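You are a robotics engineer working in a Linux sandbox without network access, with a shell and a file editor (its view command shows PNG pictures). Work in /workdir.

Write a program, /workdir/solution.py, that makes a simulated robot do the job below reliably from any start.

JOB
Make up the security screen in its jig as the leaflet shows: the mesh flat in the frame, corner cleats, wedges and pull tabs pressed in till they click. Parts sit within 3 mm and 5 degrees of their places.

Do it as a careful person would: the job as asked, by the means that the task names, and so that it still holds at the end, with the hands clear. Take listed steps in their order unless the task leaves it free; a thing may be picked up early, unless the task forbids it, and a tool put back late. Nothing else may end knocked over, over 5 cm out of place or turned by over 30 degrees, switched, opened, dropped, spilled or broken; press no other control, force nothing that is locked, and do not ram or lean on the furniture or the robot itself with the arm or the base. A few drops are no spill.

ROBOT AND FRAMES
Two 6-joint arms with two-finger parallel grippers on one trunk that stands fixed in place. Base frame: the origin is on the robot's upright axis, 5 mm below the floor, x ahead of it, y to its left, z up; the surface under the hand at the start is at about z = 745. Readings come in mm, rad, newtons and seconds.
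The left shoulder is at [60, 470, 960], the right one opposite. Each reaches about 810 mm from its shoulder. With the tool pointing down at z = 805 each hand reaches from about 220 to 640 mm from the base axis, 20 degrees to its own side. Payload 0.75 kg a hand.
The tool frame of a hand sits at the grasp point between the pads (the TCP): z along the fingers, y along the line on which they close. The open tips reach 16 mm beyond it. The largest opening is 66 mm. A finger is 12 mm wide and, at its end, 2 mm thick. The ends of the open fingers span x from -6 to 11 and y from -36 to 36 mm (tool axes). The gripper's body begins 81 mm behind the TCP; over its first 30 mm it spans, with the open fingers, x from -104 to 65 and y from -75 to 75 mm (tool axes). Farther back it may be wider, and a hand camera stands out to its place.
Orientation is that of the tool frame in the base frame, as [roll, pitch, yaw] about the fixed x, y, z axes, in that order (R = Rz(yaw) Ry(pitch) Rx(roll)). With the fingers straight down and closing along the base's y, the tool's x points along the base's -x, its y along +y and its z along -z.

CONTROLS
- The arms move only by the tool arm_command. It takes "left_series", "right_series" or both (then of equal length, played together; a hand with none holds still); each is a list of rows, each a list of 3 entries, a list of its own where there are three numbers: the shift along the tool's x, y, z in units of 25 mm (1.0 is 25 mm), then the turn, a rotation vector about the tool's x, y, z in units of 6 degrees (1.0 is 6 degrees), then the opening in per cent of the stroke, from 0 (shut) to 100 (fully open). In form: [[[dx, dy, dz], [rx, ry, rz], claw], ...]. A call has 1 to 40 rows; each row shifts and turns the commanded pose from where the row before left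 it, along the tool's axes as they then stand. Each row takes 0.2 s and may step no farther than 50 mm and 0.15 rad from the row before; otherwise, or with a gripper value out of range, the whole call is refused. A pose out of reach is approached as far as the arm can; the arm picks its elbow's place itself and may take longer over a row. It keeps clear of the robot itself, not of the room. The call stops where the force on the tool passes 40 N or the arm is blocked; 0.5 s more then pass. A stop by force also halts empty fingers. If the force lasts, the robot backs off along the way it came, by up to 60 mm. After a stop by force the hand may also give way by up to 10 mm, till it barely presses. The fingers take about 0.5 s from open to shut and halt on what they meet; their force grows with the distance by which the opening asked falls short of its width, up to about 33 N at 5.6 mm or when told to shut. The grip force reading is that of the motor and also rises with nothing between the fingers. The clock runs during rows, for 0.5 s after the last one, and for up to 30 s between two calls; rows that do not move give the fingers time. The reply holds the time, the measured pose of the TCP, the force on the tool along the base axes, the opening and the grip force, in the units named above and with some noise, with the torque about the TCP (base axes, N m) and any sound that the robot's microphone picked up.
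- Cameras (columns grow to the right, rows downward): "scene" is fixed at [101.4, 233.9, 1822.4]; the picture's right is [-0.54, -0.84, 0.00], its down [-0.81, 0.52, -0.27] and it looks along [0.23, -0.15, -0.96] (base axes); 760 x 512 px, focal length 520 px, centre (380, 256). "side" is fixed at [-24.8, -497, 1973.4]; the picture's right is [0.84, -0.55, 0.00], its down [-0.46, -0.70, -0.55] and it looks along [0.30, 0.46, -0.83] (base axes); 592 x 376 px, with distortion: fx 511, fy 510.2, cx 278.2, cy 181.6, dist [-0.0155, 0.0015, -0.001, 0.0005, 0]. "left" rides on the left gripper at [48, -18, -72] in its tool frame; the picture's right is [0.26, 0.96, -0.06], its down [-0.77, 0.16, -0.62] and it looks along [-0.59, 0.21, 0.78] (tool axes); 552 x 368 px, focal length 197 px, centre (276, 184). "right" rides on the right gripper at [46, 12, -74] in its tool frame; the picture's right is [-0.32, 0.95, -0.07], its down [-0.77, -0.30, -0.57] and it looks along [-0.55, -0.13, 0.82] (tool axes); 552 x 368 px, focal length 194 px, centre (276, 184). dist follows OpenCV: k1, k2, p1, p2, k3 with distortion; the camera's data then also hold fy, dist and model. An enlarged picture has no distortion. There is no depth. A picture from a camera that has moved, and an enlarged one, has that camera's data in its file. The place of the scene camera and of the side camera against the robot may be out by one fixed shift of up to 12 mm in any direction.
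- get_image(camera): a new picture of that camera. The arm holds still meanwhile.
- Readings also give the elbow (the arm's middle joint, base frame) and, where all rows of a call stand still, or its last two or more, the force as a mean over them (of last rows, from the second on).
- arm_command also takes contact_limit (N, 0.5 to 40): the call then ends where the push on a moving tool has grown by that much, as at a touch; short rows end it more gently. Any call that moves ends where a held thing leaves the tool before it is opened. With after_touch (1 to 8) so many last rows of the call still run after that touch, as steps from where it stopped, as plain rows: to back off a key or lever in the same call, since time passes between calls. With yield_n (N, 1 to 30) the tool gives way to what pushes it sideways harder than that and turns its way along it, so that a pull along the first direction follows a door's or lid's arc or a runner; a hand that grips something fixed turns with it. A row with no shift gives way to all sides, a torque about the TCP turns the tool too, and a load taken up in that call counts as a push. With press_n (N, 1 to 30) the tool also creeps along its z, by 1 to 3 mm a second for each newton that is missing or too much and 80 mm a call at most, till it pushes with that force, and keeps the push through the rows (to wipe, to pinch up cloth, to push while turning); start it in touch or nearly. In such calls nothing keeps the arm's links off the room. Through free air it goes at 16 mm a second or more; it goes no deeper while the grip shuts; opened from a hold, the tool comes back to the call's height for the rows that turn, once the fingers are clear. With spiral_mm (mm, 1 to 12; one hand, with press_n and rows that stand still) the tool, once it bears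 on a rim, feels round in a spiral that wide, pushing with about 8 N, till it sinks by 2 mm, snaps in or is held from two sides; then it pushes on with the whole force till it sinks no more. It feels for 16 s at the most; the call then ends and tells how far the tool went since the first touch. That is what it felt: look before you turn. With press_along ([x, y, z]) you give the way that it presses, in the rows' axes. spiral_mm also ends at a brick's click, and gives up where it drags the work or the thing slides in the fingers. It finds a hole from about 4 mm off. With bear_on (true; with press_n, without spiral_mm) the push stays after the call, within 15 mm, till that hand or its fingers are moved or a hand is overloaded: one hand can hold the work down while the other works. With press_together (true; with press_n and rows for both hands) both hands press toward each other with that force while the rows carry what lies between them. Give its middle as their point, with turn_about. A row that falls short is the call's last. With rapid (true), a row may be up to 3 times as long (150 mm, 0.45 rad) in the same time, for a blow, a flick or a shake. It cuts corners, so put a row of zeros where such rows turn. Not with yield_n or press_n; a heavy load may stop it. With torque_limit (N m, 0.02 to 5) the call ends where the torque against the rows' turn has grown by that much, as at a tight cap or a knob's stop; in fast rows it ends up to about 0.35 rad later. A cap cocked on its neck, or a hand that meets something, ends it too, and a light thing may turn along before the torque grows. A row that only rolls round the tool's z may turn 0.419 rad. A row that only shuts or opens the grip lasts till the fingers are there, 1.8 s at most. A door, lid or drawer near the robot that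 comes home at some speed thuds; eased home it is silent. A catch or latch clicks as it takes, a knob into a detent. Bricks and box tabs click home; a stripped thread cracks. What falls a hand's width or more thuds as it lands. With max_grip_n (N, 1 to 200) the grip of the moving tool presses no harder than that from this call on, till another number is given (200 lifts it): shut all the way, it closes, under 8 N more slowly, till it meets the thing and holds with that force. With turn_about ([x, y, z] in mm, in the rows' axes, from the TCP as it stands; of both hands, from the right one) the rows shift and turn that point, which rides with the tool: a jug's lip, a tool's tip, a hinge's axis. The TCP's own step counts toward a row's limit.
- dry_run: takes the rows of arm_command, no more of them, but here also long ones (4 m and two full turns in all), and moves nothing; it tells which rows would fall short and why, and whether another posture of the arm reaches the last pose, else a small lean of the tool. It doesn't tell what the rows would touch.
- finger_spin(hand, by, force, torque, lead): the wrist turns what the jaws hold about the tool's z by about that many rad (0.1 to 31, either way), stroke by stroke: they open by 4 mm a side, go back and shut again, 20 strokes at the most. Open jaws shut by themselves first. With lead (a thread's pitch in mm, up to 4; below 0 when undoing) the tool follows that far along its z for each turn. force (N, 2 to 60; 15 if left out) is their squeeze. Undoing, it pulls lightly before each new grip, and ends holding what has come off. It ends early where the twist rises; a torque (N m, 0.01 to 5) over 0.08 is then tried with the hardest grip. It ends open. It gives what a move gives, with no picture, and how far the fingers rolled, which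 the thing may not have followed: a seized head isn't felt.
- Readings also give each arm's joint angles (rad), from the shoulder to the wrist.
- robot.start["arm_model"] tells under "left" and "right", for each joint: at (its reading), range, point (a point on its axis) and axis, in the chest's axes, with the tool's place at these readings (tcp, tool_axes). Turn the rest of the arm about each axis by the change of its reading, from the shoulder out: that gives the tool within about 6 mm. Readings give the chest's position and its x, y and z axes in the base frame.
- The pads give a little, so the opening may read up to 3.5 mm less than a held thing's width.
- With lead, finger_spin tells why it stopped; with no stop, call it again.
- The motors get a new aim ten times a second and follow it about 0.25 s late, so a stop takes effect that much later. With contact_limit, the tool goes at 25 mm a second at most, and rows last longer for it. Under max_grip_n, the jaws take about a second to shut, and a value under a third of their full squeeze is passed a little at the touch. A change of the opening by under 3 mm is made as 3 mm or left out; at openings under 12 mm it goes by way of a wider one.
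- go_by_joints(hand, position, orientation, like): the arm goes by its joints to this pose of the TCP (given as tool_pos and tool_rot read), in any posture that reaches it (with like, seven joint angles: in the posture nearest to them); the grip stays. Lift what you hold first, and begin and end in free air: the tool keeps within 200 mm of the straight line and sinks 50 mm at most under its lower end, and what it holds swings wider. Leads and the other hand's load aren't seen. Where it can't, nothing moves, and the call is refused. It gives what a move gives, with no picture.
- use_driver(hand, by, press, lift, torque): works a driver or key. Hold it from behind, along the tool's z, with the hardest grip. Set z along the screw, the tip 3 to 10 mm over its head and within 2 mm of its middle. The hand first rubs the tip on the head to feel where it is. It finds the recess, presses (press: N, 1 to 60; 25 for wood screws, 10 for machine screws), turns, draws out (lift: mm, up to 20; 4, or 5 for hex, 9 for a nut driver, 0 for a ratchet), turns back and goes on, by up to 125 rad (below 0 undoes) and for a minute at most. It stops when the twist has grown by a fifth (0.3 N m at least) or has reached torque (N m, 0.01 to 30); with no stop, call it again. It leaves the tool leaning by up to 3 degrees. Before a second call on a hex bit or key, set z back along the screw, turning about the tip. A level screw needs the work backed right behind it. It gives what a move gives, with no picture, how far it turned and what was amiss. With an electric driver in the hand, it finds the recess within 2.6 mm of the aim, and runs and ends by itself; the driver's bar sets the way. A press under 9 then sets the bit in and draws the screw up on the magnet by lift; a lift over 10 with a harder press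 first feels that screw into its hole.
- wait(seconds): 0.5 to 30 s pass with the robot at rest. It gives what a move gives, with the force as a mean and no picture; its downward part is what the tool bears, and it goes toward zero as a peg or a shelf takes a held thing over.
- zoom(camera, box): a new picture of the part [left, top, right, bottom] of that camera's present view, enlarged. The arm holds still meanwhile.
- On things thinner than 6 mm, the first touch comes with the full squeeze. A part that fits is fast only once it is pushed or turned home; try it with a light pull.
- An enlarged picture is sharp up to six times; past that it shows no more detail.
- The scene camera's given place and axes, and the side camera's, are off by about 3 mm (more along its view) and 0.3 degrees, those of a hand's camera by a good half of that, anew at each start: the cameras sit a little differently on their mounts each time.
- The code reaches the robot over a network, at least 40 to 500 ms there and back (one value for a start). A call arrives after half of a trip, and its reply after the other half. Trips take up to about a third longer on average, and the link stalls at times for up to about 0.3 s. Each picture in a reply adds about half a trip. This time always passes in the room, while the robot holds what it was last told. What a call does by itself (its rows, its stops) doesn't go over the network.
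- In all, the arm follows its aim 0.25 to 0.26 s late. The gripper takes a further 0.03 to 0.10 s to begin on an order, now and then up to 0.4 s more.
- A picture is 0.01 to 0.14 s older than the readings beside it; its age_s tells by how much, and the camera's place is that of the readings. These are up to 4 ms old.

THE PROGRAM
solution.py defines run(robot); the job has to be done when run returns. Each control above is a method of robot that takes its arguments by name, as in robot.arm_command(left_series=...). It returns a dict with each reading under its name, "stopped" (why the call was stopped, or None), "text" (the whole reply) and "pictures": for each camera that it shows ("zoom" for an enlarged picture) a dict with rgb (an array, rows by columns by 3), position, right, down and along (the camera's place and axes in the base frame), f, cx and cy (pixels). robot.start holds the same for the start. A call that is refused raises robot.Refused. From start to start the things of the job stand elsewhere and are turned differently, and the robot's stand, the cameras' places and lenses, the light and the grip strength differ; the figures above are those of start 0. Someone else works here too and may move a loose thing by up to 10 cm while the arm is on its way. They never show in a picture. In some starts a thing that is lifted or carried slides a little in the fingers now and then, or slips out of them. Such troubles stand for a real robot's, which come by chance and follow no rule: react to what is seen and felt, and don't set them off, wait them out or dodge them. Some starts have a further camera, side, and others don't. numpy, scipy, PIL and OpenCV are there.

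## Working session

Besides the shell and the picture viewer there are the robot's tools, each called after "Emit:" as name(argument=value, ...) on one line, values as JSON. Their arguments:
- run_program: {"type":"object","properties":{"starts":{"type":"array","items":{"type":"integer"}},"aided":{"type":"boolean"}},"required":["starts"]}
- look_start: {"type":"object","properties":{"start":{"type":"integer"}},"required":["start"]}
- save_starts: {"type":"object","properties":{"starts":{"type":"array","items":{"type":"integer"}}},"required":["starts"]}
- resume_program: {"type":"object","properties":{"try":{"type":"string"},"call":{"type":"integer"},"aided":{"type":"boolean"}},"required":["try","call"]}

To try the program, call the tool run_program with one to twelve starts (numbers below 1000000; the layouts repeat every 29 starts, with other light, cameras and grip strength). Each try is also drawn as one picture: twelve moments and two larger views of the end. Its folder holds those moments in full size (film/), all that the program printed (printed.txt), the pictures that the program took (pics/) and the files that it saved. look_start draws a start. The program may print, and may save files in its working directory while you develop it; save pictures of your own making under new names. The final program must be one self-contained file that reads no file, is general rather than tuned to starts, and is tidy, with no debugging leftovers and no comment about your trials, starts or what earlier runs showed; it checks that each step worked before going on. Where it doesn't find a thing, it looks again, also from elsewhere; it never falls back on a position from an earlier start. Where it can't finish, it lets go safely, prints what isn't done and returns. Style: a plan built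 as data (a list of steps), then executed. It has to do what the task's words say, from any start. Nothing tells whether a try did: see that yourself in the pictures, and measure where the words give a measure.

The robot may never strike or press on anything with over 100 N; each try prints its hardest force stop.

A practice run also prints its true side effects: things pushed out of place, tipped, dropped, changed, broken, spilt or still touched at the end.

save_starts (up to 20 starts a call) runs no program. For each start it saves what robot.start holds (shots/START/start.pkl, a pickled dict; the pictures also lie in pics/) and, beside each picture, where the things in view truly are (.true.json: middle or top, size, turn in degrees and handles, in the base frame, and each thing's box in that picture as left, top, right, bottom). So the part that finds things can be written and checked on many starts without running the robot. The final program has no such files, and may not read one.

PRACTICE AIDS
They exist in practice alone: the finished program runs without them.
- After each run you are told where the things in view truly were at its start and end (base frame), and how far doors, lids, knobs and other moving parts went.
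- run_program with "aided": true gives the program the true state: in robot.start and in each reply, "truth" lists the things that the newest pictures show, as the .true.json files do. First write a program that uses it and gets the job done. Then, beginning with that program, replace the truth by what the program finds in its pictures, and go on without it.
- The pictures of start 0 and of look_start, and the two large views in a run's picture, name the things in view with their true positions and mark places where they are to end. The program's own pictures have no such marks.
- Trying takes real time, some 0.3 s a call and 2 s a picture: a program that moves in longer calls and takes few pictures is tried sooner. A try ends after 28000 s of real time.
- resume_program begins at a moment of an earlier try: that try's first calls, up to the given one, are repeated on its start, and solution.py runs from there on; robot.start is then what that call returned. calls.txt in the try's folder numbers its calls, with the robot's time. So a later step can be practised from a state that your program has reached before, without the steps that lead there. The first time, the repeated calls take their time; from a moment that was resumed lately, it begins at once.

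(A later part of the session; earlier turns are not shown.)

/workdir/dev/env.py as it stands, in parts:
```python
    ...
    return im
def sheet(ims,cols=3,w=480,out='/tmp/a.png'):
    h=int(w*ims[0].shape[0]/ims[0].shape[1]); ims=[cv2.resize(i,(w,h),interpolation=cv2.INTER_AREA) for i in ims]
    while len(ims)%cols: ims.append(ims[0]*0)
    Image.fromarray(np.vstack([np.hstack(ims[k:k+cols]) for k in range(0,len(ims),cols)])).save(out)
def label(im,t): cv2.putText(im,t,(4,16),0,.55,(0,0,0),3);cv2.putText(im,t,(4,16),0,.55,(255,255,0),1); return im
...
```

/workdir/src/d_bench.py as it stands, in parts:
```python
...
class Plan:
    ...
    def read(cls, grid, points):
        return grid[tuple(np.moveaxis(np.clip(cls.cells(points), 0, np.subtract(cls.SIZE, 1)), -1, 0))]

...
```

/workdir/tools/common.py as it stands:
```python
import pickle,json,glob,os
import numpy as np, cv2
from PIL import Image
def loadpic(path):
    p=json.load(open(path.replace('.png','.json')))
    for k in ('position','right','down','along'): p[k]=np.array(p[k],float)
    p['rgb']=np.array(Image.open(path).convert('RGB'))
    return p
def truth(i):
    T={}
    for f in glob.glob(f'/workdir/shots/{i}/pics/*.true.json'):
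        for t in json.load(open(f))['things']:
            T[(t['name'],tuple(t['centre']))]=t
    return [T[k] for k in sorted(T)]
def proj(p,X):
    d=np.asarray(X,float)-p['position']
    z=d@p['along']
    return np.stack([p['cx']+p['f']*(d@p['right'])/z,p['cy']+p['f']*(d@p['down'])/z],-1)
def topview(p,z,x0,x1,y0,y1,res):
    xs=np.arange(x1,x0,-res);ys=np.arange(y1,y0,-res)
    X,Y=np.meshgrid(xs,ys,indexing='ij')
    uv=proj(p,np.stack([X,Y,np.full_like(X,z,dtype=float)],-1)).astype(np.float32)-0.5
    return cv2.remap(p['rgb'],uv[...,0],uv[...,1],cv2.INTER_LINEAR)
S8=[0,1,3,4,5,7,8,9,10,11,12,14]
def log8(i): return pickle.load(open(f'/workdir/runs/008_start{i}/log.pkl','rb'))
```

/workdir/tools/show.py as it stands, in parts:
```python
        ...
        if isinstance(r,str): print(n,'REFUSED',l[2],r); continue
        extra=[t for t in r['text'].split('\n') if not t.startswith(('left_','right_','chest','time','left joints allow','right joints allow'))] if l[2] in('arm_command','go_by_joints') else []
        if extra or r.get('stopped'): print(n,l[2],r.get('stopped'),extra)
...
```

```bash
cd /workdir && cat src/d_bench.py; cat dev/t_plan.py
```

```text
# ---------------------------------------------------------------- what lies on the bench

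# faces: the ways a part can lie, the usual ones first; tint: the weights of log colour that make it stand out.
Kind = namedtuple('Kind', 'name shape outline count symmetric tint faces rare_faces')
YELLOWISH, GREENISH, LIGHT, DIM = (1.0, 0.3, -0.9), (-1.3, 1.4, -0.25), (0.3, 0.3, 0.3), (-0.35, -0.2, -0.05)
TABLE_HEIGHT = 742.0
HALF_TURN = turn(np.pi * Z)


def rolled(*angles):
    return [turn(angle * DEG * X) for angle in angles]


def trapezium(length, width, mitre=0.0):
    x, y = length / 2, width / 2
    return np.array([(-x, -y), (x, -y), (x - mitre, y), (mitre - x, y), (-x, -y)])


def part_kinds(scale):
    """The kinds of loose things, the large ones first."""
    angle = np.array([(-24, -24), (24, -24), (24, -9), (-9, -9), (-9, 24), (-24, 24), (-24, -24)])
    flat, toppled, anyhow = (rolled(0), []), (rolled(0), rolled(180, 90)), (rolled(0, 49, 90, 180), [])
    rows = (('board', board_solids(), trapezium(140, 156), 1, True, YELLOWISH, *flat),
            ('mesh', mesh_solids(), trapezium(178, 118), 1, True, DIM, *flat),
            ('long bar', bar_solids(FRAME_LONG, False), trapezium(239, 36, 36), 2, False, GREENISH, *toppled),
            ('short bar', bar_solids(FRAME_SHORT, True), trapezium(179, 36, 36), 2, False, GREENISH, *toppled),
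            ('long wedge', wedge_solids(103.5, 92), trapezium(207, 16), 2, True, DIM, *anyhow),
            ('short wedge', wedge_solids(57, 56.4), trapezium(114, 16), 2, True, DIM, *anyhow),
            ('cleat', cleat_solids(), angle, 4, False, LIGHT, *toppled),
            ('tab', tab_solids(), trapezium(28, 28), 2, True, DIM, rolled(90, 0), []))
    return {name: Kind(name, Shape(solids, scale), outline * scale, *rest) for name, solids, outline, *rest in rows}


class Thing:
    """A loose thing, with the covariance of its pose about its middle."""

    def __init__(self, kind, pose, doubt):
        self.kind, self.pose, self.doubt = kind, pose, doubt
        self.clicked = self.seated = False

    @property
    def body(self):
        return Body(self.kind.shape, self.pose)

    @property
    def middle(self):
        return apply(self.pose, self.kind.shape.middle)


def corners_of(body):
    return apply(body.pose, body.shape.corners)


def lying(shape, face, x, y, yaw, floor):
    """The pose of a shape that lies on the given face, with its middle above (x, y)."""
    pose = turn(yaw * Z) @ face @ shift(-shape.middle)
    return shift(x, y, floor - apply(pose, shape.corners)[:, 2].min()) @ pose


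class Plan:
    """A picture as seen from straight above, for finding outlines."""
    STEP, CORNER, SIZE = 2.5, np.array([100.0, -800.0]), (340, 640)
    PLACES = np.moveaxis(np.indices(SIZE), 0, -1) * STEP + CORNER

    def __init__(self, view):
        self.view, self.height = view, TABLE_HEIGHT + 10
        pixels = view.project(np.dstack([self.PLACES, np.full(self.SIZE, self.height)]))[0]
        shown, outward = view.shows(pixels), (np.abs(self.PLACES - (450, 0)) / (150, 500)).max(2)
        self.tones = cv2.GaussianBlur(np.log(sample(view.rgb, pixels) + 20), (0, 0), 0.9)
        self.tones -= np.median(self.tones[shown & (outward < max(1, np.percentile(outward[shown], 10)))], axis=0)
        reach = np.min([np.linalg.norm(self.PLACES - point[:2], axis=2) for point in SHOULDERS.values()], 0)
        self.free = shown & (reach < 780)

    @classmethod
    def cells(cls, points):
        return np.round((points[..., :2] - cls.CORNER) / cls.STEP).astype(np.int32)

    @classmethod
    def area(cls, points):
        """The cells within the hull of the points."""
        mask = np.zeros(cls.SIZE, np.uint8)
        return cv2.fillConvexPoly(mask, cv2.convexHull(cls.cells(points)[:, ::-1]), 1).astype(bool)

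    @classmethod
    def read(cls, grid, points):
        return grid[tuple(np.moveaxis(np.clip(cls.cells(points), 0, np.subtract(cls.SIZE, 1)), -1, 0))]

    def lifted(self, place, height):
        """Where a thing that shows at this place of the plan really is, if it is that high."""
        eye = self.view.pose[:3, 3]
        return eye[:2] + (place - eye[:2]) * (eye[2] - height) / (eye[2] - self.height)

    def shows_at(self, thing, place, yaw):
        """Whether an outline lies where the thing is known to be."""
        ways = 4 if thing.kind.name in ('tab', 'board') else 1 + thing.kind.symmetric
        swing = abs(wrap(ways * (heading(thing.pose) - yaw))) / ways * thing.kind.shape.radius
        gap = np.linalg.norm(self.lifted(place, thing.middle[2]) - thing.middle[:2])
        return max(gap, swing) < (15 if thing.kind.name in ('mesh', 'board') else 6)

    def cover(self, body):
        """Rules out what the body hides."""
        eye, corners = self.view.pose[:3, 3], corners_of(body)
        stretch = (eye[2] - self.height) / np.maximum(eye[2] - corners[:, 2:], 20)
        self.free &= ~self.area(eye + (corners - eye) * stretch)

    def outlines(self, corners, tint, count, yaws, where=True):
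        """The best (score, place, yaw) at which a line through the corners shows, with the tint to its left."""
        slope = np.array(np.gradient(np.maximum(self.tones @ np.float32(tint), -0.08)))
        slope /= np.sqrt((slope ** 2).sum(0) + 0.02 ** 2)
        radius = np.linalg.norm(corners, axis=1).max()
        rim = int(radius / self.STEP) + 3
        slope = np.pad(slope, ((0, 0), (rim, rim), (rim, rim)))
        best, angles = np.zeros(self.SIZE, np.float32), np.zeros(self.SIZE)
        for yaw in np.arange(*yaws, 3.5 / radius):
            turned, sides = np.asarray(corners) @ turn(yaw * Z)[:2, :2].T, []
            for a, b in zip(turned, turned[1:]):
                inward = np.float32(unit(b - a)[::-1] * (-1, 1))
                field = inward[0] * slope[0] + inward[1] * slope[1]
                points = np.linspace(a, b, 4 + int(np.linalg.norm(b - a) / 22))[1:-1] - inward
                cells = np.round(points / self.STEP).astype(int) + rim
                sides.append(sum(field[i:i + self.SIZE[0], j:j + self.SIZE[1]] for i, j in cells) / len(cells))
            score = 0.6 * sum(sides) / len(sides) + 0.4 * np.minimum.reduce(sides)
            angles[score > best] = yaw
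            best = np.maximum(best, score)
        best, found = best * self.free * where, []
        for _ in range(count):
            cell = np.unravel_index(best.argmax(), self.SIZE)
            found.append((best[cell], self.PLACES[cell], angles[cell]))
            best[np.linalg.norm(self.PLACES - self.PLACES[cell], axis=2) < 15] = 0
        return found


class Bench:
    """The jig and the things around it, as the scene camera shows them."""

    def __init__(self, robot):
        self.robot = robot
        self.things = []
        self.fixtures = {side: Body(Shape(column_solids()), shift(point)) for side, point in SHOULDERS.items()}
        self.overview = self.scale = self.kinds = self.footprints = None

    @property
    def jig(self):
        return self.fixtures['jig'].pose

    def bodies(self, *but):
        return [*self.fixtures.values(), *(thing.body for thing in self.things if thing not in but)]

    def of_kind(self, name):
        return [thing for thing in self.things if thing.kind.name == name]

    def on_jig(self, thing):
        return (np.abs(apply(inv(self.jig), thing.middle)) < self.fixtures['jig'].shape.high)[:2].all()

    def look(self):
        self.overview = View(self.robot.get_image(camera='scene')['pictures']['scene'])
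        return Plan(self.overview)

    def close_up(self, point, radius):
        view = self.overview
        pixel, depth = view.project(point)
        half = view.size * np.clip(view.focal * (radius + 15) / depth / view.size[1], 1 / 12, 1 / 2)
        pixel = np.clip(pixel, half, view.size - half)
        box = np.clip(np.r_[pixel - half, pixel + half], 0, np.tile(view.size, 2))
        return View(self.robot.zoom(camera='scene', box=box.tolist())['pictures']['zoom'])

    def find_jig(self):
        """Finds the jig, whose apparent size gives the size of all parts, and the leaflet behind it."""
        plan, trials = self.look(), []
        for scale in (0.94, 0.98, 1.02, 1.06):
            trials.append((*plan.outlines(trapezium(280, 220) * scale, YELLOWISH, 1, (0, np.pi))[0], scale))
        _, place, yaw, scale = max(trials, key=lambda trial: trial[0])
        pose = shift(*place, TABLE_HEIGHT + PLATE * scale) @ turn((yaw - np.pi) * Z)
        view = self.close_up(pose[:3, 3], 185)
        eye = view.pose[:3, 3]
        for size in (5.0, 1.0):
            ray = np.r_[unit(pose[:3, 3] - eye), 0, 0, 0] * 5 * size
            doubt = doubt_of(size, (0.02, 0.02, 0.3 * size)) + np.outer(ray, ray)
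            found = match([(view, [])], [Body(Shape(jig_solids(), scale), pose)], pose[:3, 3], doubt)
            pose = found.motion @ pose
            ratio = (eye[2] - TABLE_HEIGHT) / (eye[2] - pose[2, 3] + PLATE * scale)
            pose[:3, 3], scale = eye + ratio * (pose[:3, 3] - eye), scale * ratio
        if found.share < 0.35:
            raise Trouble('the jig is not to be seen')
        self.scale, self.kinds = scale, part_kinds(scale)
        self.fixtures['jig'] = Body(Shape(jig_solids(), scale), pose)

        behind = (plan.PLACES - pose[:2, 3]) @ pose[:2, :2]
        where = (np.abs(behind[..., 0]) < 250) & (behind[..., 1] > 110) & (behind[..., 1] < 330)
        lower_edge = [(x, 0) for x in (-215, -100, 0, 100, 215)]
        score, place, yaw = plan.outlines(lower_edge, LIGHT, 1, (-120 * DEG, -60 * DEG), where)[0]
        if score > 0.2:
            self.fixtures['leaflet'] = Body(Shape(leaflet_solids()), shift(*place, TABLE_HEIGHT) @ turn(yaw * Z))

    def floor_under(self, points, *but):
        """The height of the known surface under each point."""
        eye = np.r_[np.mean(points, 0)[:2], 1e5]
        rays, heights = np.c_[points[:, :2], np.full(len(points), TABLE_HEIGHT)] - eye, np.full(len(points), TABLE_HEIGHT)
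        for shape, pose in self.bodies(*but):
            hit, length = shape.cast(apply(inv(pose), eye), rays @ pose[:3, :3])[:2]
            heights[hit] = np.maximum(heights[hit], eye[2] + length * rays[hit, 2])
        return heights

    def free_places(self, thing, face):
        """Poses in which the thing could lie firmly on the table or on the work, and how awkward they are."""
        shape, jig = thing.kind.shape, self.fixtures['jig']
        worktop, work, heights = Plan.area(self.footprints), Plan.area(corners_of(jig)), np.full(Plan.SIZE, TABLE_HEIGHT)
        heights[work] = self.floor_under(Plan.PLACES[work], thing)
        for body in self.bodies(thing, *(other for other in self.things if other.seated)):
            if body is not jig:
                heights[Plan.area(corners_of(body))] = np.inf
        points = shape.points[np.argsort(shape.rank)[:60]]
        spread = apply(lying(shape, face, 0, 0, 0, 0), points)[:, :2]
        ends = np.c_[spread > 0.4 * spread.max(0), spread < 0.4 * spread.min(0)]
        found = []
        for level in (0, PLATE, PLATE + STOP_HEIGHT, PLATE + BAR_HEIGHT):
            floor = TABLE_HEIGHT + level * self.scale
            room = cv2.distanceTransform(np.uint8(heights < floor + 1), cv2.DIST_L2, 3) * Plan.STEP * worktop
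            middles = Plan.PLACES[::6, ::6][((room > 10) & (work | (level == 0)))[::6, ::6]]
            poses = np.array([lying(shape, face, 0, 0, yaw * DEG, floor) for yaw in range(0, 360, 10)])
            poses = (np.array([shift(x, y, 0) for x, y in middles]).reshape(-1, 1, 4, 4) @ poses).reshape(-1, 4, 4)
            outline = points @ poses[:, :2, :3].transpose(0, 2, 1) + poses[:, None, :2, 3]
            least, borne = Plan.read(room, outline).min(1), Plan.read(heights, outline) > floor - 1
            costs = (np.linalg.norm(poses[:, :2, 3] - self.jig[:2, 3], axis=1) / 1500 + 0.5 * (level > 0)
                     + 2 * np.maximum(1 - least / 40, 0) ** 2 + 0.8 * (1 - borne.mean(1)))
            firm = (least > 8) & (borne @ ends).all(1)
            found.append((poses[firm], costs[firm]))
        return (np.concatenate(column) for column in zip(*found))

    def support(self, kind, face, place, yaw):
        """The height of what a thing at this place would lie on, and whether it would lie level."""
        shape = kind.shape
        if kind.name == 'board':
            return TABLE_HEIGHT, True
        if kind.name == 'mesh' and 'rest' not in self.fixtures:
            return TABLE_HEIGHT + REST_HEIGHT, True
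        floors = self.floor_under(apply(lying(shape, face, *place, yaw, 0), shape.points[shape.rank < 0.1]))
        low, floor = np.percentile(floors, (20, 75))
        for board in self.of_kind('board'):
            parallel = abs(wrap(4 * (yaw - heading(board.pose)))) < 4 * 8 * DEG
            on_it = np.abs(apply(inv(board.pose), np.r_[place, 0])[:2]).max() < 80 * self.scale
            if 'wedge' in kind.name and parallel and on_it and face[2, 2] > 0.99:
                return TABLE_HEIGHT + BOARD_FLOOR * self.scale, True
        return floor, floor - low < 1

    def examine(self, plan, kind, place, yaw, faces):
        """Takes a closer look at an outline; gives the share of edges that fit, and the thing."""
        shape, trials, view = kind.shape, [], None
        for face in faces:
            floor, level = self.support(kind, face, place, yaw)
            lean = 1.0 if level else 4.0
            x, y = plan.lifted(place, floor + 0.7 * np.ptp(apply(face, shape.corners)[:, 2]))
            if not view:
                view = self.close_up([x, y, floor], shape.radius) if plan.view is self.overview else plan.view
                view = view.woven([x, y, floor]) if kind.name == 'mesh' else view
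            ways = 4 if shape.radius < 45 or kind.name == 'board' else 2
            for way in range(ways // 2 if kind.symmetric and abs(face[2, 2]) > 0.99 else ways):
                pose = lying(shape, face, x, y, yaw + way * 2 * np.pi / ways, floor)
                axes = turn(heading(pose) * Z)
                roll = 4.0 if kind.name == 'tab' else 0.5 * lean ** 2
                slack = 9.0 if kind.name in ('mesh', 'board') else 4.0
                doubt = doubt_of((slack, slack, 0.2 * lean ** 2), (roll, 0.1 * lean ** 2, 220 / shape.radius), axes)
                found = match([(view, self.bodies())], [Body(shape, pose)], apply(pose, shape.middle), doubt)
                left = doubt_of((1.5 * lean, 1.5 * lean, lean), (2 * roll + 2, lean, 50 / shape.radius), axes)
                usual = 0.15 * found.count * (face is kind.faces[0])
                trials.append((found.score + usual, found.share, Thing(kind, found.motion @ pose, left)))
            if level and floor > TABLE_HEIGHT + 1 and trials[0][1] > 0.6:
                break
        return max(trials, key=lambda trial: trial[0])[1:]

    def find(self, plan, kind, before):
        """Adds the things of this kind that the plan shows; those known from before need no closer look."""
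        doubtful = []
        for thing in self.of_kind(kind.name):
            plan.cover(thing.body)
        wanted = kind.count - len(self.of_kind(kind.name))
        yaws = (0, np.pi * (2 - kind.symmetric))
        for score, place, yaw in plan.outlines(kind.outline, kind.tint, 14, yaws) if wanted else []:
            if not wanted or score < 0.4 or not plan.read(plan.free, place):
                continue
            same = [thing for thing in before if thing.kind is kind and plan.shows_at(thing, place, yaw)]
            share, thing = (1, same[0]) if same else self.examine(plan, kind, place, yaw, kind.faces)
            if share < 0.45 and score > 0.7 and kind.rare_faces:
                share, thing = self.examine(plan, kind, place, yaw, kind.faces + kind.rare_faces)
            if score + share > (1.0 if kind.name == 'board' else 1.3):
                self.things.append(thing)
                wanted -= 1
                if kind.name != 'board':
                    plan.cover(thing.body)
            elif score + share > 1.0:
                doubtful.append((score + share, place, thing))
        for _, place, thing in sorted(doubtful, key=lambda row: -row[0]):
            if wanted and plan.read(plan.free, place):
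                self.things.append(thing)
                plan.cover(thing.body)
                wanted -= 1

    def survey(self):
        """Finds all loose things anew, but for those on the jig, which the hands have seen better."""
        plan, before = self.look(), self.things
        self.things = [thing for thing in before if self.on_jig(thing)]
        if 'leaflet' in self.fixtures:
            plan.cover(self.fixtures['leaflet'])
        for kind in self.kinds.values():
            self.find(plan, kind, before)
        for board in set(self.of_kind('board')) - set(before):
            self.things.remove(board)
            self.things.append(self.examine(plan, board.kind, board.middle[:2], heading(board.pose), rolled(0))[1])
        for mesh in self.of_kind('mesh'):
            under = shift(*mesh.middle[:2], TABLE_HEIGHT) @ turn(heading(mesh.pose) * Z)
            self.fixtures.setdefault('rest', Body(Shape(rest_solids()), under))
        if self.footprints is None:
            self.footprints = np.vstack([corners_of(self.fixtures['jig']), *(corners_of(t.body) for t in self.things)])


exec(open('/workdir/dev/env.py').read())
class R: pass
for i in map(int,sys.argv[1:]):
    b=loadbench(i); r=R(); r.start=pickle.load(open('/workdir/shots/%d/start.pkl'%i,'rb')); f=Fitter(r); f.bench=b; out=[]; t0=time.time()
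    for st in PLAN:
        kind=st.kind; seat=b.jig@shift((b.scale-1)*st.place[:3,3])@st.place; T=[t for t in b.of_kind(kind) if not t.seated]; txt=''.join(w[0] for w in kind.split()).upper()+':'
        for hop in range(6):
            if not T: break
            mv=st.choose(b,f.arms,list(filter(b.on_jig,T)) or T,seat,[])
            if not mv: txt+='XXX'; T[0].pose=seat; T[0].seated=True; break
            txt+=mv.arm.side[0]+{'haul':'~','relay':'^' if b.on_jig(Thing(mv.thing.kind,mv.goal,0)) else '_'}.get(mv.manner,'')+('%.0f'%mv.cost if mv.cost>2.5 and mv.manner in('seat','spread') else ''); mv.thing.pose=mv.goal
            if mv.manner=='spread': txt+=str(apply(inv(seat)@mv.goal@mv.grip.pose,TIP)[:2].round())+str(np.degrees(np.arctan2(*(mv.goal@mv.grip.pose)[1::-1,2])).round())+'y%+d'%round((mv.goal@mv.grip.pose)[2,1])
            if mv.manner in('seat','spread'): mv.thing.seated=True; break
            face=min(mv.thing.kind.faces,key=lambda face:np.linalg.norm((face-mv.goal)[2,:3]))
            mv.thing.pose=lying(mv.thing.kind.shape,face,*mv.thing.middle[:2],heading(mv.goal),corners_of(mv.thing.body)[:,2].min())
        out.append(txt)
    print(i,' '.join(out),'%.0fs'%(time.time()-t0),flush=True)
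```

```bash
cd /workdir && cat > /tmp/d1.py <<'EOF'
exec(open('/workdir/dev/env.py').read())
import collections
D=[]
for r in ('017_start0','017_start9'): D+=[(r,)+d for d in pickle.load(open('runs/%s/dry.pkl'%r,'rb'))]
C=collections.Counter(re.sub(r'[-\d.]+','#',d[3])[:260] for d in D)
for k,v in C.most_common(14): print(v,k)
import matplotlib; matplotlib.use('Agg')
EOF
python3 /tmp/d1.py
```

```text
1025 every row is in reach
92 right hand would fall short: row # (row #: the arm would meet the robot's body; short by # mm and # rad; no clear posture reaches the last pose from here; it does with the tool turned by [#, #, #] rad about the base axes)
74 left hand would fall short: row # (row #: the arm would meet the robot's body; short by # mm and # rad; no clear posture reaches the last pose from here; it does with the tool turned by [#, #, #] rad about the base axes)
62 left hand would fall short: row # (row #: the arm would meet the robot's body; short by # mm and # rad; no clear posture reaches the last pose from here)
50 right hand would fall short: row # (row #: the arm would meet the robot's body; short by # mm and # rad; no clear posture reaches the last pose from here)
7 left hand would fall short: row # (row #: joint # at its end (# is at the shoulder); short by # mm and # rad; another posture of the arm reaches the last pose)
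5 right hand would fall short: row # (row #: joint # at its end (# is at the shoulder); short by # mm and # rad; another posture of the arm reaches the last pose)
3 left hand would fall short: row #, # (row #: the arm would meet the robot's body; short by # mm and # rad; no clear posture reaches the last pose from here)
1 left hand would fall short: row #, # (row #: joint # at its end (# is at the shoulder); short by # mm and # rad; no clear posture reaches the last pose from here)
1 right hand would fall short: row #, # (row #: the arm would meet the robot's body; short by # mm and # rad; no clear posture reaches the last pose from here)Traceback (most recent call last):
  File "/tmp/d1.py", line 7, in <module>
    import matplotlib; matplotlib.use('Agg')
    ^^^^^^^^^^^^^^^^^
ModuleNotFoundError: No module named 'matplotlib'
```

```bash
cd /workdir && cat > /tmp/d1.py <<'EOF'
exec(open('/workdir/dev/env.py').read())
D=[]
for r in ('017_start0','017_start9'): D+=[(r,)+d for d in pickle.load(open('runs/%s/dry.pkl'%r,'rb'))]
D=[d for d in D if 'joint' not in d[3]]
bad=np.array(['body' in d[3] for d in D]); P=np.array([d[2] for d in D]); side=np.array([d[1]=='left' for d in D])
ims=[]
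for name,p in (('tcp',(0,0,0)),('z-95',(0,0,-95)),('z-200',(0,0,-200)),('x-104',(-104,0,-95)),('x+65',(65,0,-80))):
    W=P[:,:3,:3]@np.array(p,float)+P[:,:3,3]
    im=np.full((330,1400,3),255,'u1')
    for x in range(100,500,100): cv2.line(im,(0,int((480-x)*.75)),(1400,int((480-x)*.75)),(200,200,200)); cv2.putText(im,str(x),(0,int((480-x)*.75)),0,.4,(0,0,0))
    for w,b,s in zip(W,bad,side): cv2.circle(im,(int(700-w[1]),int((480-w[0])*.75)),3,(255,0,0) if b else (0,160,0),-1 if s else 1)
    ims.append(label(im,name))
Image.fromarray(np.vstack(ims[:4])).save('/tmp/a.png')
EOF
python3 /tmp/d1.py
```

```text
(no output)
```

View /tmp/a.png

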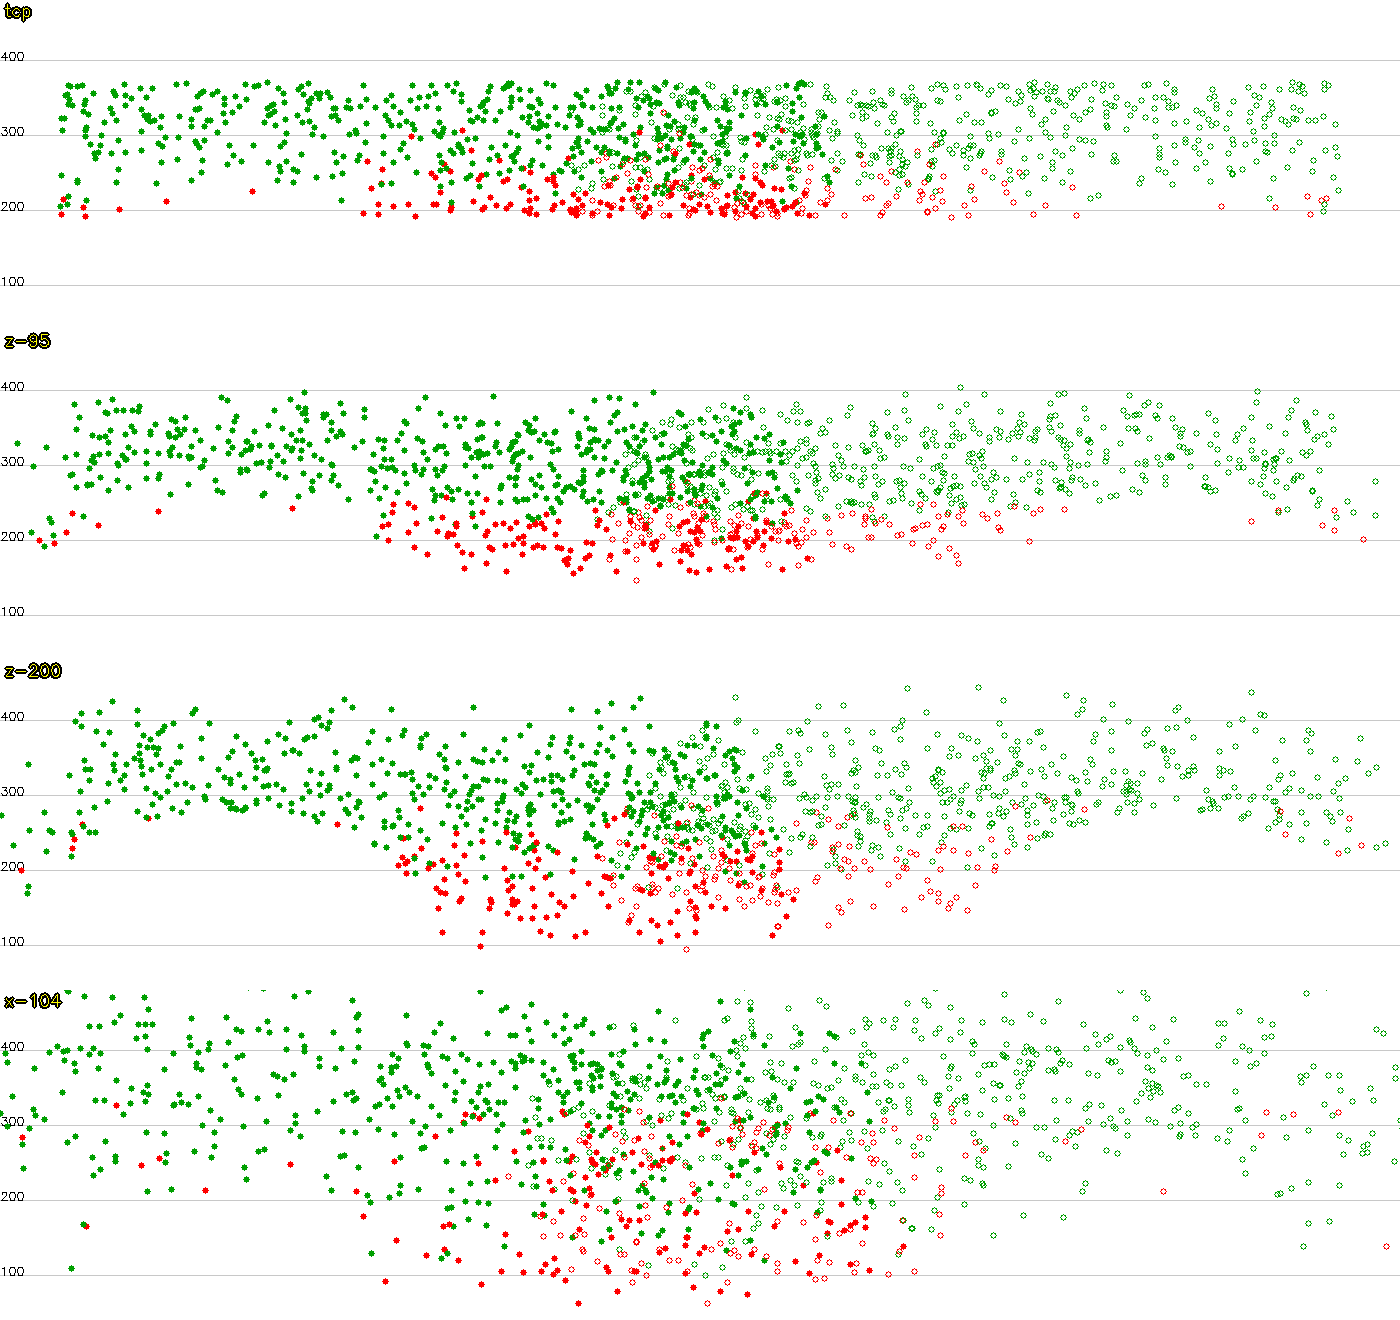

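```bash
cd /workdir && cat > /tmp/d2.py <<'EOF'
exec(open('/workdir/dev/env.py').read())
from scipy.optimize import minimize
D=[]
for r in ('017_start0','017_start9'): D+=[(r,)+d for d in pickle.load(open('runs/%s/dry.pkl'%r,'rb'))]
D=[d for d in D if 'joint' not in d[3]]
bad=np.array(['body' in d[3] for d in D]); P=np.array([d[2] for d in D]); side=np.array([d[1]=='left' for d in D])
def clear(v,P):
    x0,z0=v[:2]; out=[]
    for cx,cy,cz,R in v[2:].reshape(-1,4):
      for s in (1,-1):
        W=P[:,:3,:3]@np.array([cx,s*cy,cz])+P[:,:3,3]
        dx,dz=W[:,0]-x0,W[:,2]-z0
        out.append(np.hypot(np.maximum(dx,0),np.maximum(dz,0))+np.minimum(np.maximum(dx,dz),0)-R)
    return np.min(out,0)
def loss(v,T): return np.logaddexp(0,clear(v,P)*np.where(bad,1,-1)/T).sum()
rng=np.random.default_rng(0)
for n in (1,2):
  res=[]
  for k in range(8):
    v=np.r_[rng.uniform(120,200),rng.uniform(750,900),np.concatenate([[rng.uniform(-30,30),rng.uniform(0,30),rng.uniform(-140,0),rng.uniform(40,100)] for _ in range(n)])]
    for T in (6,2,.7): v=minimize(loss,v,args=(T,),method='BFGS',options=dict(maxiter=150)).x
    res.append((((clear(v,P)<0)!=bad).sum(),loss(v,.7),v))
  for r in sorted(res,key=lambda r:r[1])[:3]: print(n,r)
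EOF
python3 /tmp/d2.py
```

```text
1 (np.int64(58), np.float64(791.9091219252648), array([-12045.69,  -8614.62,     -8.69,     16.76,    -82.  ,  15502.01]))
1 (np.int64(58), np.float64(792.0392240089413), array([-6526.16, -4379.11,    -8.69,    16.71,   -81.99,  8544.73]))
1 (np.int64(58), np.float64(792.0964697486852), array([-5468.05, -3560.78,    -8.7 ,    16.69,   -82.01,  7207.12]))
2 (np.int64(42), np.float64(323.2449893238908), array([ 253.55,  911.62,    2.38,   28.47,  -77.11,  -36.19,  -66.56,   -8.85, -124.41,  -44.19]))
2 (np.int64(43), np.float64(323.2496854878972), array([ 225.  ,  883.  ,    2.4 ,   28.42,  -77.05,   -7.61,  -64.68,   -7.45, -125.74,  -13.48]))
2 (np.int64(42), np.float64(323.28878126278966), array([ 274.71,  932.35,  -66.73,   -9.16, -124.11,  -65.36,    2.37,   28.36,  -76.75,  -57.27]))
```

```bash
cd /workdir && cat > /tmp/d3.py <<'EOF'
exec(open('/workdir/dev/env.py').read())
D=[]
for r in ('017_start0','017_start9'): D+=[(r,)+d for d in pickle.load(open('runs/%s/dry.pkl'%r,'rb'))]
D=[d for d in D if 'joint' not in d[3]]
bad=np.array(['body' in d[3] for d in D]); P=np.array([d[2] for d in D]); side=np.array([d[0][-1]=='0' for d in D])
ims=[]
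for name,ps in (('tcp',[(0,0,0)]),('z-40',[(0,0,-40)]),('z-80 y28',[(0,28,-80),(0,-28,-80)]),('z-130',[(0,0,-130)])):
    W=np.array([P[:,:3,:3]@np.array(p,float)+P[:,:3,3] for p in ps]); W=W[W[:,:,0].argmin(0),np.arange(len(P))]
    im=np.full((330,700,3),255,'u1'); z0=int(W[:,2].mean()/10)*10
    f=lambda x,z:(int((x-130)*3),int(165-(z-z0)*3))
    for x in range(150,400,50): cv2.line(im,f(x,z0-60),f(x,z0+60),(200,200,200)); cv2.putText(im,str(x),f(x,z0-52),0,.4,(0,0,0))
    for z in range(z0-40,z0+50,20): cv2.line(im,f(130,z),f(400,z),(200,200,200)); cv2.putText(im,str(z),f(130,z),0,.4,(0,0,0))
    for w,b,s in zip(W,bad,side): cv2.circle(im,f(w[0],w[2]),3,(255,0,0) if b else (0,160,0),-1 if s else 1)
    ims.append(label(im,name))
sheet(ims,2,700)
EOF
python3 /tmp/d3.py
```

```text
(no output)
```

View /tmp/a.png

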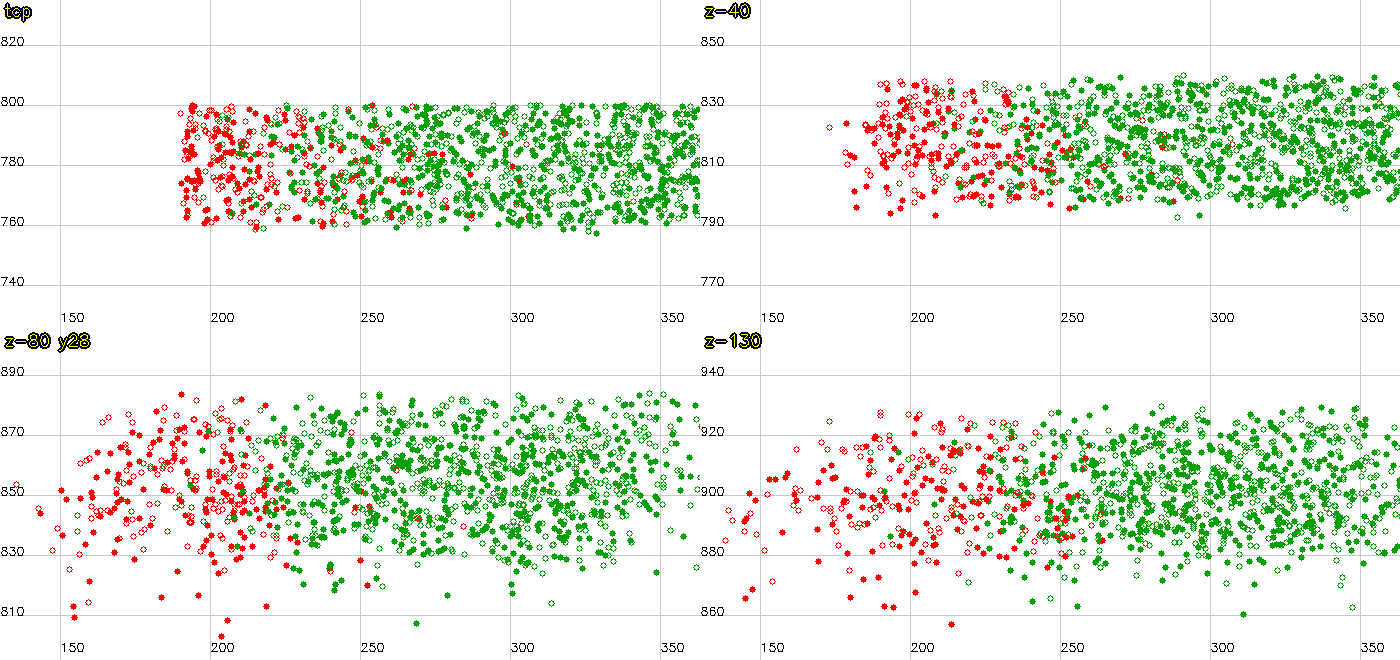

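```bash
cd /workdir && cat > /tmp/d2.py <<'EOF'
exec(open('/workdir/dev/env.py').read())
from scipy.optimize import minimize
D=[]
for r in ('017_start0','017_start9'): D+=[(r,)+d for d in pickle.load(open('runs/%s/dry.pkl'%r,'rb'))]
D=[d for d in D if 'joint' not in d[3]]
bad=np.array(['body' in d[3] for d in D]); P=np.array([d[2] for d in D]); side=np.array([d[1]=='left' for d in D])
def clear(v,P):
    x0,z0,y0=v[:3]; out=[]
    for cx,cy,cz,R in v[3:].reshape(-1,4):
      for s in (1,-1):
        W=P[:,:3,:3]@np.array([cx,s*cy,cz])+P[:,:3,3]
        d=np.c_[W[:,0]-x0,W[:,2]-z0,abs(W[:,1])-y0]
        out.append(np.linalg.norm(np.maximum(d,0),axis=1)+np.minimum(d.max(1),0)-R)
    return np.min(out,0)
def loss(v,T): return np.minimum(np.logaddexp(0,clear(v,P)*np.where(bad,1,-1)/T),12).sum()+((v[6::4]-60)**2).sum()/400
rng=np.random.default_rng(0)
res=[]
for k in range(10):
    v=np.r_[170,820,620, 0,28,-77,50, -66,5,-125,45,0,20,0,25]+rng.normal(0,12,15)
    for T in (5,2,.7): v=minimize(loss,v,args=(T,),method='BFGS',options=dict(maxiter=150)).x
    res.append((((clear(v,P)<0)!=bad).sum(),round(loss(v,.7)),v))
for r in sorted(res,key=lambda r:r[1])[:4]: print(*r)
v=sorted(res,key=lambda r:r[1])[0][2]; c=clear(v,P)
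for k in np.flatnonzero(((c<0)!=bad)&(abs(c)>3)): print(bad[k],round(c[k]),D[k][1],P[k][:3,3],P[k][:3,0],P[k][:3,2],D[k][3][30:120])
EOF
python3 /tmp/d2.py
```

```text
11 43 [ 159.52  818.66  590.04    3.73   34.97  -86.27   61.61 -102.94   19.   -116.64   35.05    0.7   -34.11  -40.72   48.87]
11 43 [ 159.44  818.6   590.02    3.73   34.95  -86.26   61.72 -102.98  -18.9  -116.65   35.13    0.71   34.05  -40.7    48.99]
11 43 [ 159.52  818.66  590.04    3.73   34.97  -86.27   61.61 -102.94   19.   -116.64   35.05    0.7    34.11  -40.72   48.87]
17 48 [ 158.53  830.75  593.27    3.04   37.2   -85.13   56.32 -104.05   18.5  -126.26   31.29    2.07   35.36  -37.16   45.82]
False -4 right [227.25 121.24 772.71] [ 0.04 -0.89 -0.46] [-0.24  0.44 -0.87] 
True 6 right [237.56   8.16 759.55] [-0.99  0.15 -0.03] [ 0.06  0.15 -0.99] ow 4 (row 4: the arm would meet the robot's body; short by 4.0 mm and 0.0 rad; no clear po
False -4 left [212.09 358.63 786.82] [-0.99 -0.07 -0.12] [ 0.08  0.37 -0.93] 
```

```bash
cd /workdir && python3 tools/show.py 016_start3 350 800 n | cut -c1-230 | head -120
```

```text
350 arm_command None ['stops so far: 2, the hardest at 45 N']
350 STEP 8 mesh
351 arm_command None ['stops so far: 2, the hardest at 45 N']
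354 arm_command None ['stops so far: 2, the hardest at 45 N']
355    inspect [-231.3 -102.1    2.5   -0.3   -0.2   28. ]
356 arm_command None ['stops so far: 2, the hardest at 45 N']
357 arm_command None ['stops so far: 2, the hardest at 45 N']
359 arm_command None ['stops so far: 2, the hardest at 45 N']
360 arm_command None ['stops so far: 2, the hardest at 45 N']
362 arm_command None ['stops so far: 2, the hardest at 45 N']
364 arm_command None ['stops so far: 2, the hardest at 45 N']
365 arm_command None ['stops so far: 2, the hardest at 45 N']
367 arm_command None ['stops so far: 2, the hardest at 45 N']
369 arm_command None ['stops so far: 2, the hardest at 45 N']
370 arm_command None ['stops so far: 2, the hardest at 45 N']
372 arm_command None ['stops so far: 2, the hardest at 45 N']
373 arm_command None ['stops so far: 2, the hardest at 45 N']
375 arm_command None ['stops so far: 2, the hardest at 45 N']
377 arm_command None ['stops so far: 2, the hardest at 45 N']
378 arm_command None ['stops so far: 2, the hardest at 45 N']
378    spread right cost 0.9 at [-73.1  18.7   1. ] z [ 72. -18.] off [ 0.  -0.   1.3  0.   0.   0. ] click False
379 arm_command None ['stops so far: 2, the hardest at 45 N']
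380 arm_command None ['stops so far: 2, the hardest at 45 N']
381   ! inspect the mesh is not where it was
382 arm_command None ['stops so far: 2, the hardest at 45 N']
383 arm_command None ['stops so far: 2, the hardest at 45 N']
384 arm_command None ['stops so far: 2, the hardest at 45 N']
399 arm_command None ['stops so far: 2, the hardest at 45 N']
401 arm_command None ['stops so far: 2, the hardest at 45 N']
403 arm_command None ['stops so far: 2, the hardest at 45 N']
404 arm_command None ['stops so far: 2, the hardest at 45 N']
406 arm_command None ['stops so far: 2, the hardest at 45 N']
407 arm_command None ['stops so far: 2, the hardest at 45 N']
409 arm_command None ['stops so far: 2, the hardest at 45 N']
411 arm_command None ['stops so far: 2, the hardest at 45 N']
413 arm_command None ['stops so far: 2, the hardest at 45 N']
415 arm_command None ['stops so far: 2, the hardest at 45 N']
417 arm_command None ['stops so far: 2, the hardest at 45 N']
419 arm_command None ['stops so far: 2, the hardest at 45 N']
420 arm_command None ['stops so far: 2, the hardest at 45 N']
422 arm_command None ['stops so far: 2, the hardest at 45 N']
424 arm_command None ['stops so far: 2, the hardest at 45 N']
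426 arm_command None ['stops so far: 2, the hardest at 45 N']
428 arm_command None ['stops so far: 2, the hardest at 45 N']
430 arm_command None ['stops so far: 2, the hardest at 45 N']
432 arm_command None ['stops so far: 2, the hardest at 45 N']
433 arm_command None ['stops so far: 2, the hardest at 45 N']
434 arm_command None ['stops so far: 2, the hardest at 45 N']
449 arm_command None ['stops so far: 2, the hardest at 45 N']
451 arm_command None ['stops so far: 2, the hardest at 45 N']
453 arm_command None ['stops so far: 2, the hardest at 45 N']
454 arm_command None ['stops so far: 2, the hardest at 45 N']
456 arm_command None ['stops so far: 2, the hardest at 45 N']
457 arm_command None ['stops so far: 2, the hardest at 45 N']
459 arm_command None ['stops so far: 2, the hardest at 45 N']
461 arm_command None ['stops so far: 2, the hardest at 45 N']
463 arm_command None ['stops so far: 2, the hardest at 45 N']
465 arm_command None ['stops so far: 2, the hardest at 45 N']
467 arm_command None ['stops so far: 2, the hardest at 45 N']
469 arm_command None ['stops so far: 2, the hardest at 45 N']
470 arm_command None ['stops so far: 2, the hardest at 45 N']
472 arm_command None ['stops so far: 2, the hardest at 45 N']
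474 arm_command None ['stops so far: 2, the hardest at 45 N']
476 arm_command None ['stops so far: 2, the hardest at 45 N']
478 arm_command None ['stops so far: 2, the hardest at 45 N']
480 arm_command None ['stops so far: 2, the hardest at 45 N']
482 arm_command None ['stops so far: 2, the hardest at 45 N']
483 arm_command None ['stops so far: 2, the hardest at 45 N']
484 arm_command None ['stops so far: 2, the hardest at 45 N']
498 arm_command None ['stops so far: 2, the hardest at 45 N']
500 arm_command None ['stops so far: 2, the hardest at 45 N']
502 arm_command None ['stops so far: 2, the hardest at 45 N']
503 arm_command None ['stops so far: 2, the hardest at 45 N']
505 arm_command None ['stops so far: 2, the hardest at 45 N']
506 arm_command None ['stops so far: 2, the hardest at 45 N']
508 arm_command None ['stops so far: 2, the hardest at 45 N']
510 arm_command None ['stops so far: 2, the hardest at 45 N']
512 arm_command None ['stops so far: 2, the hardest at 45 N']
514 arm_command None ['stops so far: 2, the hardest at 45 N']
516 arm_command None ['stops so far: 2, the hardest at 45 N']
518 arm_command None ['stops so far: 2, the hardest at 45 N']
519 arm_command None ['stops so far: 2, the hardest at 45 N']
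521 arm_command None ['stops so far: 2, the hardest at 45 N']
523 arm_command None ['stops so far: 2, the hardest at 45 N']
525 arm_command None ['stops so far: 2, the hardest at 45 N']
527 arm_command None ['stops so far: 2, the hardest at 45 N']
529 arm_command None ['stops so far: 2, the hardest at 45 N']
531 arm_command None ['stops so far: 2, the hardest at 45 N']
532 arm_command None ['stops so far: 2, the hardest at 45 N']
533 arm_command None ['stops so far: 2, the hardest at 45 N']
548 arm_command None ['stops so far: 2, the hardest at 45 N']
550 arm_command None ['stops so far: 2, the hardest at 45 N']
552 arm_command None ['stops so far: 2, the hardest at 45 N']
553 arm_command None ['stops so far: 2, the hardest at 45 N']
555 arm_command None ['stops so far: 2, the hardest at 45 N']
556 arm_command None ['stops so far: 2, the hardest at 45 N']
558 arm_command None ['stops so far: 2, the hardest at 45 N']
560 arm_command None ['stops so far: 2, the hardest at 45 N']
562 arm_command None ['stops so far: 2, the hardest at 45 N']
564 arm_command None ['stops so far: 2, the hardest at 45 N']
566 arm_command None ['stops so far: 2, the hardest at 45 N']
568 arm_command None ['stops so far: 2, the hardest at 45 N']
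569 arm_command None ['stops so far: 2, the hardest at 45 N']
571 arm_command None ['stops so far: 2, the hardest at 45 N']
573 arm_command None ['stops so far: 2, the hardest at 45 N']
575 arm_command None ['stops so far: 2, the hardest at 45 N']
577 arm_command None ['stops so far: 2, the hardest at 45 N']
579 arm_command None ['stops so far: 2, the hardest at 45 N']
581 arm_command None ['stops so far: 2, the hardest at 45 N']
582 arm_command None ['stops so far: 2, the hardest at 45 N']
583 arm_command None ['stops so far: 2, the hardest at 45 N']
599 arm_command None ['stops so far: 2, the hardest at 45 N']
601 arm_command None ['stops so far: 2, the hardest at 45 N']
603 arm_command None ['stops so far: 2, the hardest at 45 N']
604 arm_command None ['stops so far: 2, the hardest at 45 N']
606 arm_command None ['stops so far: 2, the hardest at 45 N']
607 arm_command None ['stops so far: 2, the hardest at 45 N']
609 arm_command None ['stops so far: 2, the hardest at 45 N']
611 arm_command None ['stops so far: 2, the hardest at 45 N']
613 arm_command None ['stops so far: 2, the hardest at 45 N']
```

```bash
cd /workdir && sed -i "s/'time','left joints allow'/'time','stops so far','left joints allow'/" tools/show.py && python3 tools/show.py 016_start3 150 800 ns | cut -c1-200 | head -100; cat runs/016_start3/printed.txt | head -40
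```

```text
153    lower [-0.9  0.1  1.4  0.1 -0.2 -0.3]
155    press 6.0 False
160 arm_command None ['heard: snap']
161    press 30.0 True
163    seat left cost 0.0 at [ 7.4 24.   9.3] z [0. 0.] off [-0.9 -0.   0.3 -0.2 -0.8 -0.4] click True
163 state
163 STEP 5 far right cleat
179 arm_command None ["right hand out of reach, approached as far as the arm can: row 3 (row 3: the arm would meet the robot's body; short by 4.0 mm and 0.0 rad)"]
184    pick w 12.8 in hand [ 0.2  1.3 -5.5  1.4 -0.9 -0.9]
191    lower [ 0.4  0.3  0.2  0.1 -0.1  0.4]
193    press 6.0 False
200    press 30.0 False
203    seat right cost 0.2 at [ 7.4 24.  11. ] z [ -0. -20.] off [-0.6  0.1 -0.4  0.  -0.6 -0. ] click False
211    touch 2.2
216 arm_command stopped in row 2 (right hand): the force on the tool passed its limit at 45 N (the readings are from after the stop); the commanded pose is now the measured one ['heard: snap', 'stoppe
216    press 30.0 True
217 state
217 STEP 6 near right cleat
228    pick w 12.8 in hand [ 0.1  0.   0.5  0.7  0.4 -0.6]
238    lower [-0.2 -0.2 -0.3  0.1  0.  -0.1]
240    press 6.0 False
247    press 30.0 False
250    seat left cost 0.3 at [ 7.4 24.  11. ] z [ -0. -20.] off [-0.3 -0.4 -0.8 -0.1  0.6 -0.2] click False
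259    touch 2.6
261 arm_command None ['heard: snap']
262    press 30.0 True
263 state
263 STEP 7 near left cleat
274    pick w 13.0 in hand [-3.2 -0.3  3.9 -0.8  1.  -0.3]
284    lower [ 0.8  0.4  5.3  0.8  0.3 -0.1]
286    press 6.0 False
299    lower [0.8 0.6 4.9 0.4 0.7 0.5]
301    press 6.0 False
311    lower [-0.5  0.9  5.   1.2  0.9  0. ]
313    press 6.0 False
322    lower [0.4 0.8 5.  1.3 0.3 0.4]
324    press 6.0 False
330 arm_command stopped in row 2 (left hand): the force on the tool passed its limit at 42 N (the readings are from after the stop); the commanded pose is now the measured one ['stopped in row 2 (left
330    press 30.0 False
333    seat left cost 1.2 at [24.   7.4 11.6] z [-28.   0.] off [ 1.3  0.3  2.5 -3.   1.1  0.3] click False
335 arm_command None ['left hand out of reach, approached as far as the arm can: row 17 (row 17: joint 4 at its end (1 is at the shoulder); short by 1.0 mm and 0.122 rad)']
335   ! touch the left arm did not get where it was sent
345    touch -1.5
348 arm_command None ['heard: snap']
349    press 30.0 True
350 state
350 STEP 8 mesh
355    inspect [-231.3 -102.1    2.5   -0.3   -0.2   28. ]
378    spread right cost 0.9 at [-73.1  18.7   1. ] z [ 72. -18.] off [ 0.  -0.   1.3  0.   0.   0. ] click False
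381   ! inspect the mesh is not where it was
696    inspect [-0.5 -2.1 14.7 -0.3  5.1  0.1]
700    touch -2.0
703    haul left cost 0.0 at [0.  0.  1.9] z [0. 0.] to [440.1  75.8 780.2]
705    inspect [ 1.4 -0.5 16.4 -0.2  5.8  0. ]
709    touch -2.2
713    haul left cost 0.0 at [0.  0.  1.9] z [0. 0.] to [442.2  67.  781.8]
715    inspect [-0.3 -0.6 16.7 -0.4  5.2  0. ]
715 state
715 STEP 9 far long wedge
729    pick w 14.2 in hand [ 1.6 -0.4 -2.6  2.9  0.1  0.1]
750    lower [-0.6  0.1  0.9 -0.1 -0.2 -0.1]
752    press 6.0 False
776   ! seat the long wedge does not come to rest above its place
785    lower [-0.6 -1.  -0.8 -0.2 -0.3  0.1]
near left cleat: the left arm did not get where it was sent
mesh: the mesh is not where it was
mesh: no mesh is to be found
mesh: no mesh is to be found
mesh: no mesh is to be found
mesh: no mesh is to be found
mesh: no mesh is to be found
mesh: no mesh is to be found
far long wedge: the long wedge does not come to rest above its place
left short wedge: the short wedge is not where it was
left short wedge: the short wedge is not where it was
left short wedge: the short wedge is not where it was
left short wedge: the short wedge is not where it was
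left short wedge: the short wedge is not where it was
left short wedge: the short wedge is not where it was
left short wedge: the short wedge is not where it was
left short wedge: the short wedge is not where it was
left short wedge: the short wedge is not where it was
left short wedge: the left arm was stopped in row 15 (left hand): the arm was blocked (arm near the robot's body)
left short wedge: the short wedge is not where it was
left short wedge: the short wedge is not where it was
left short wedge: the short wedge is not where it was
left short wedge: the short wedge is not where it was
left short wedge: the short wedge is not where it was
left short wedge: the short wedge is not where it was
Giving up: it has not worked after many attempts.
Not done: left short wedge, left pull tab, right pull tab
```

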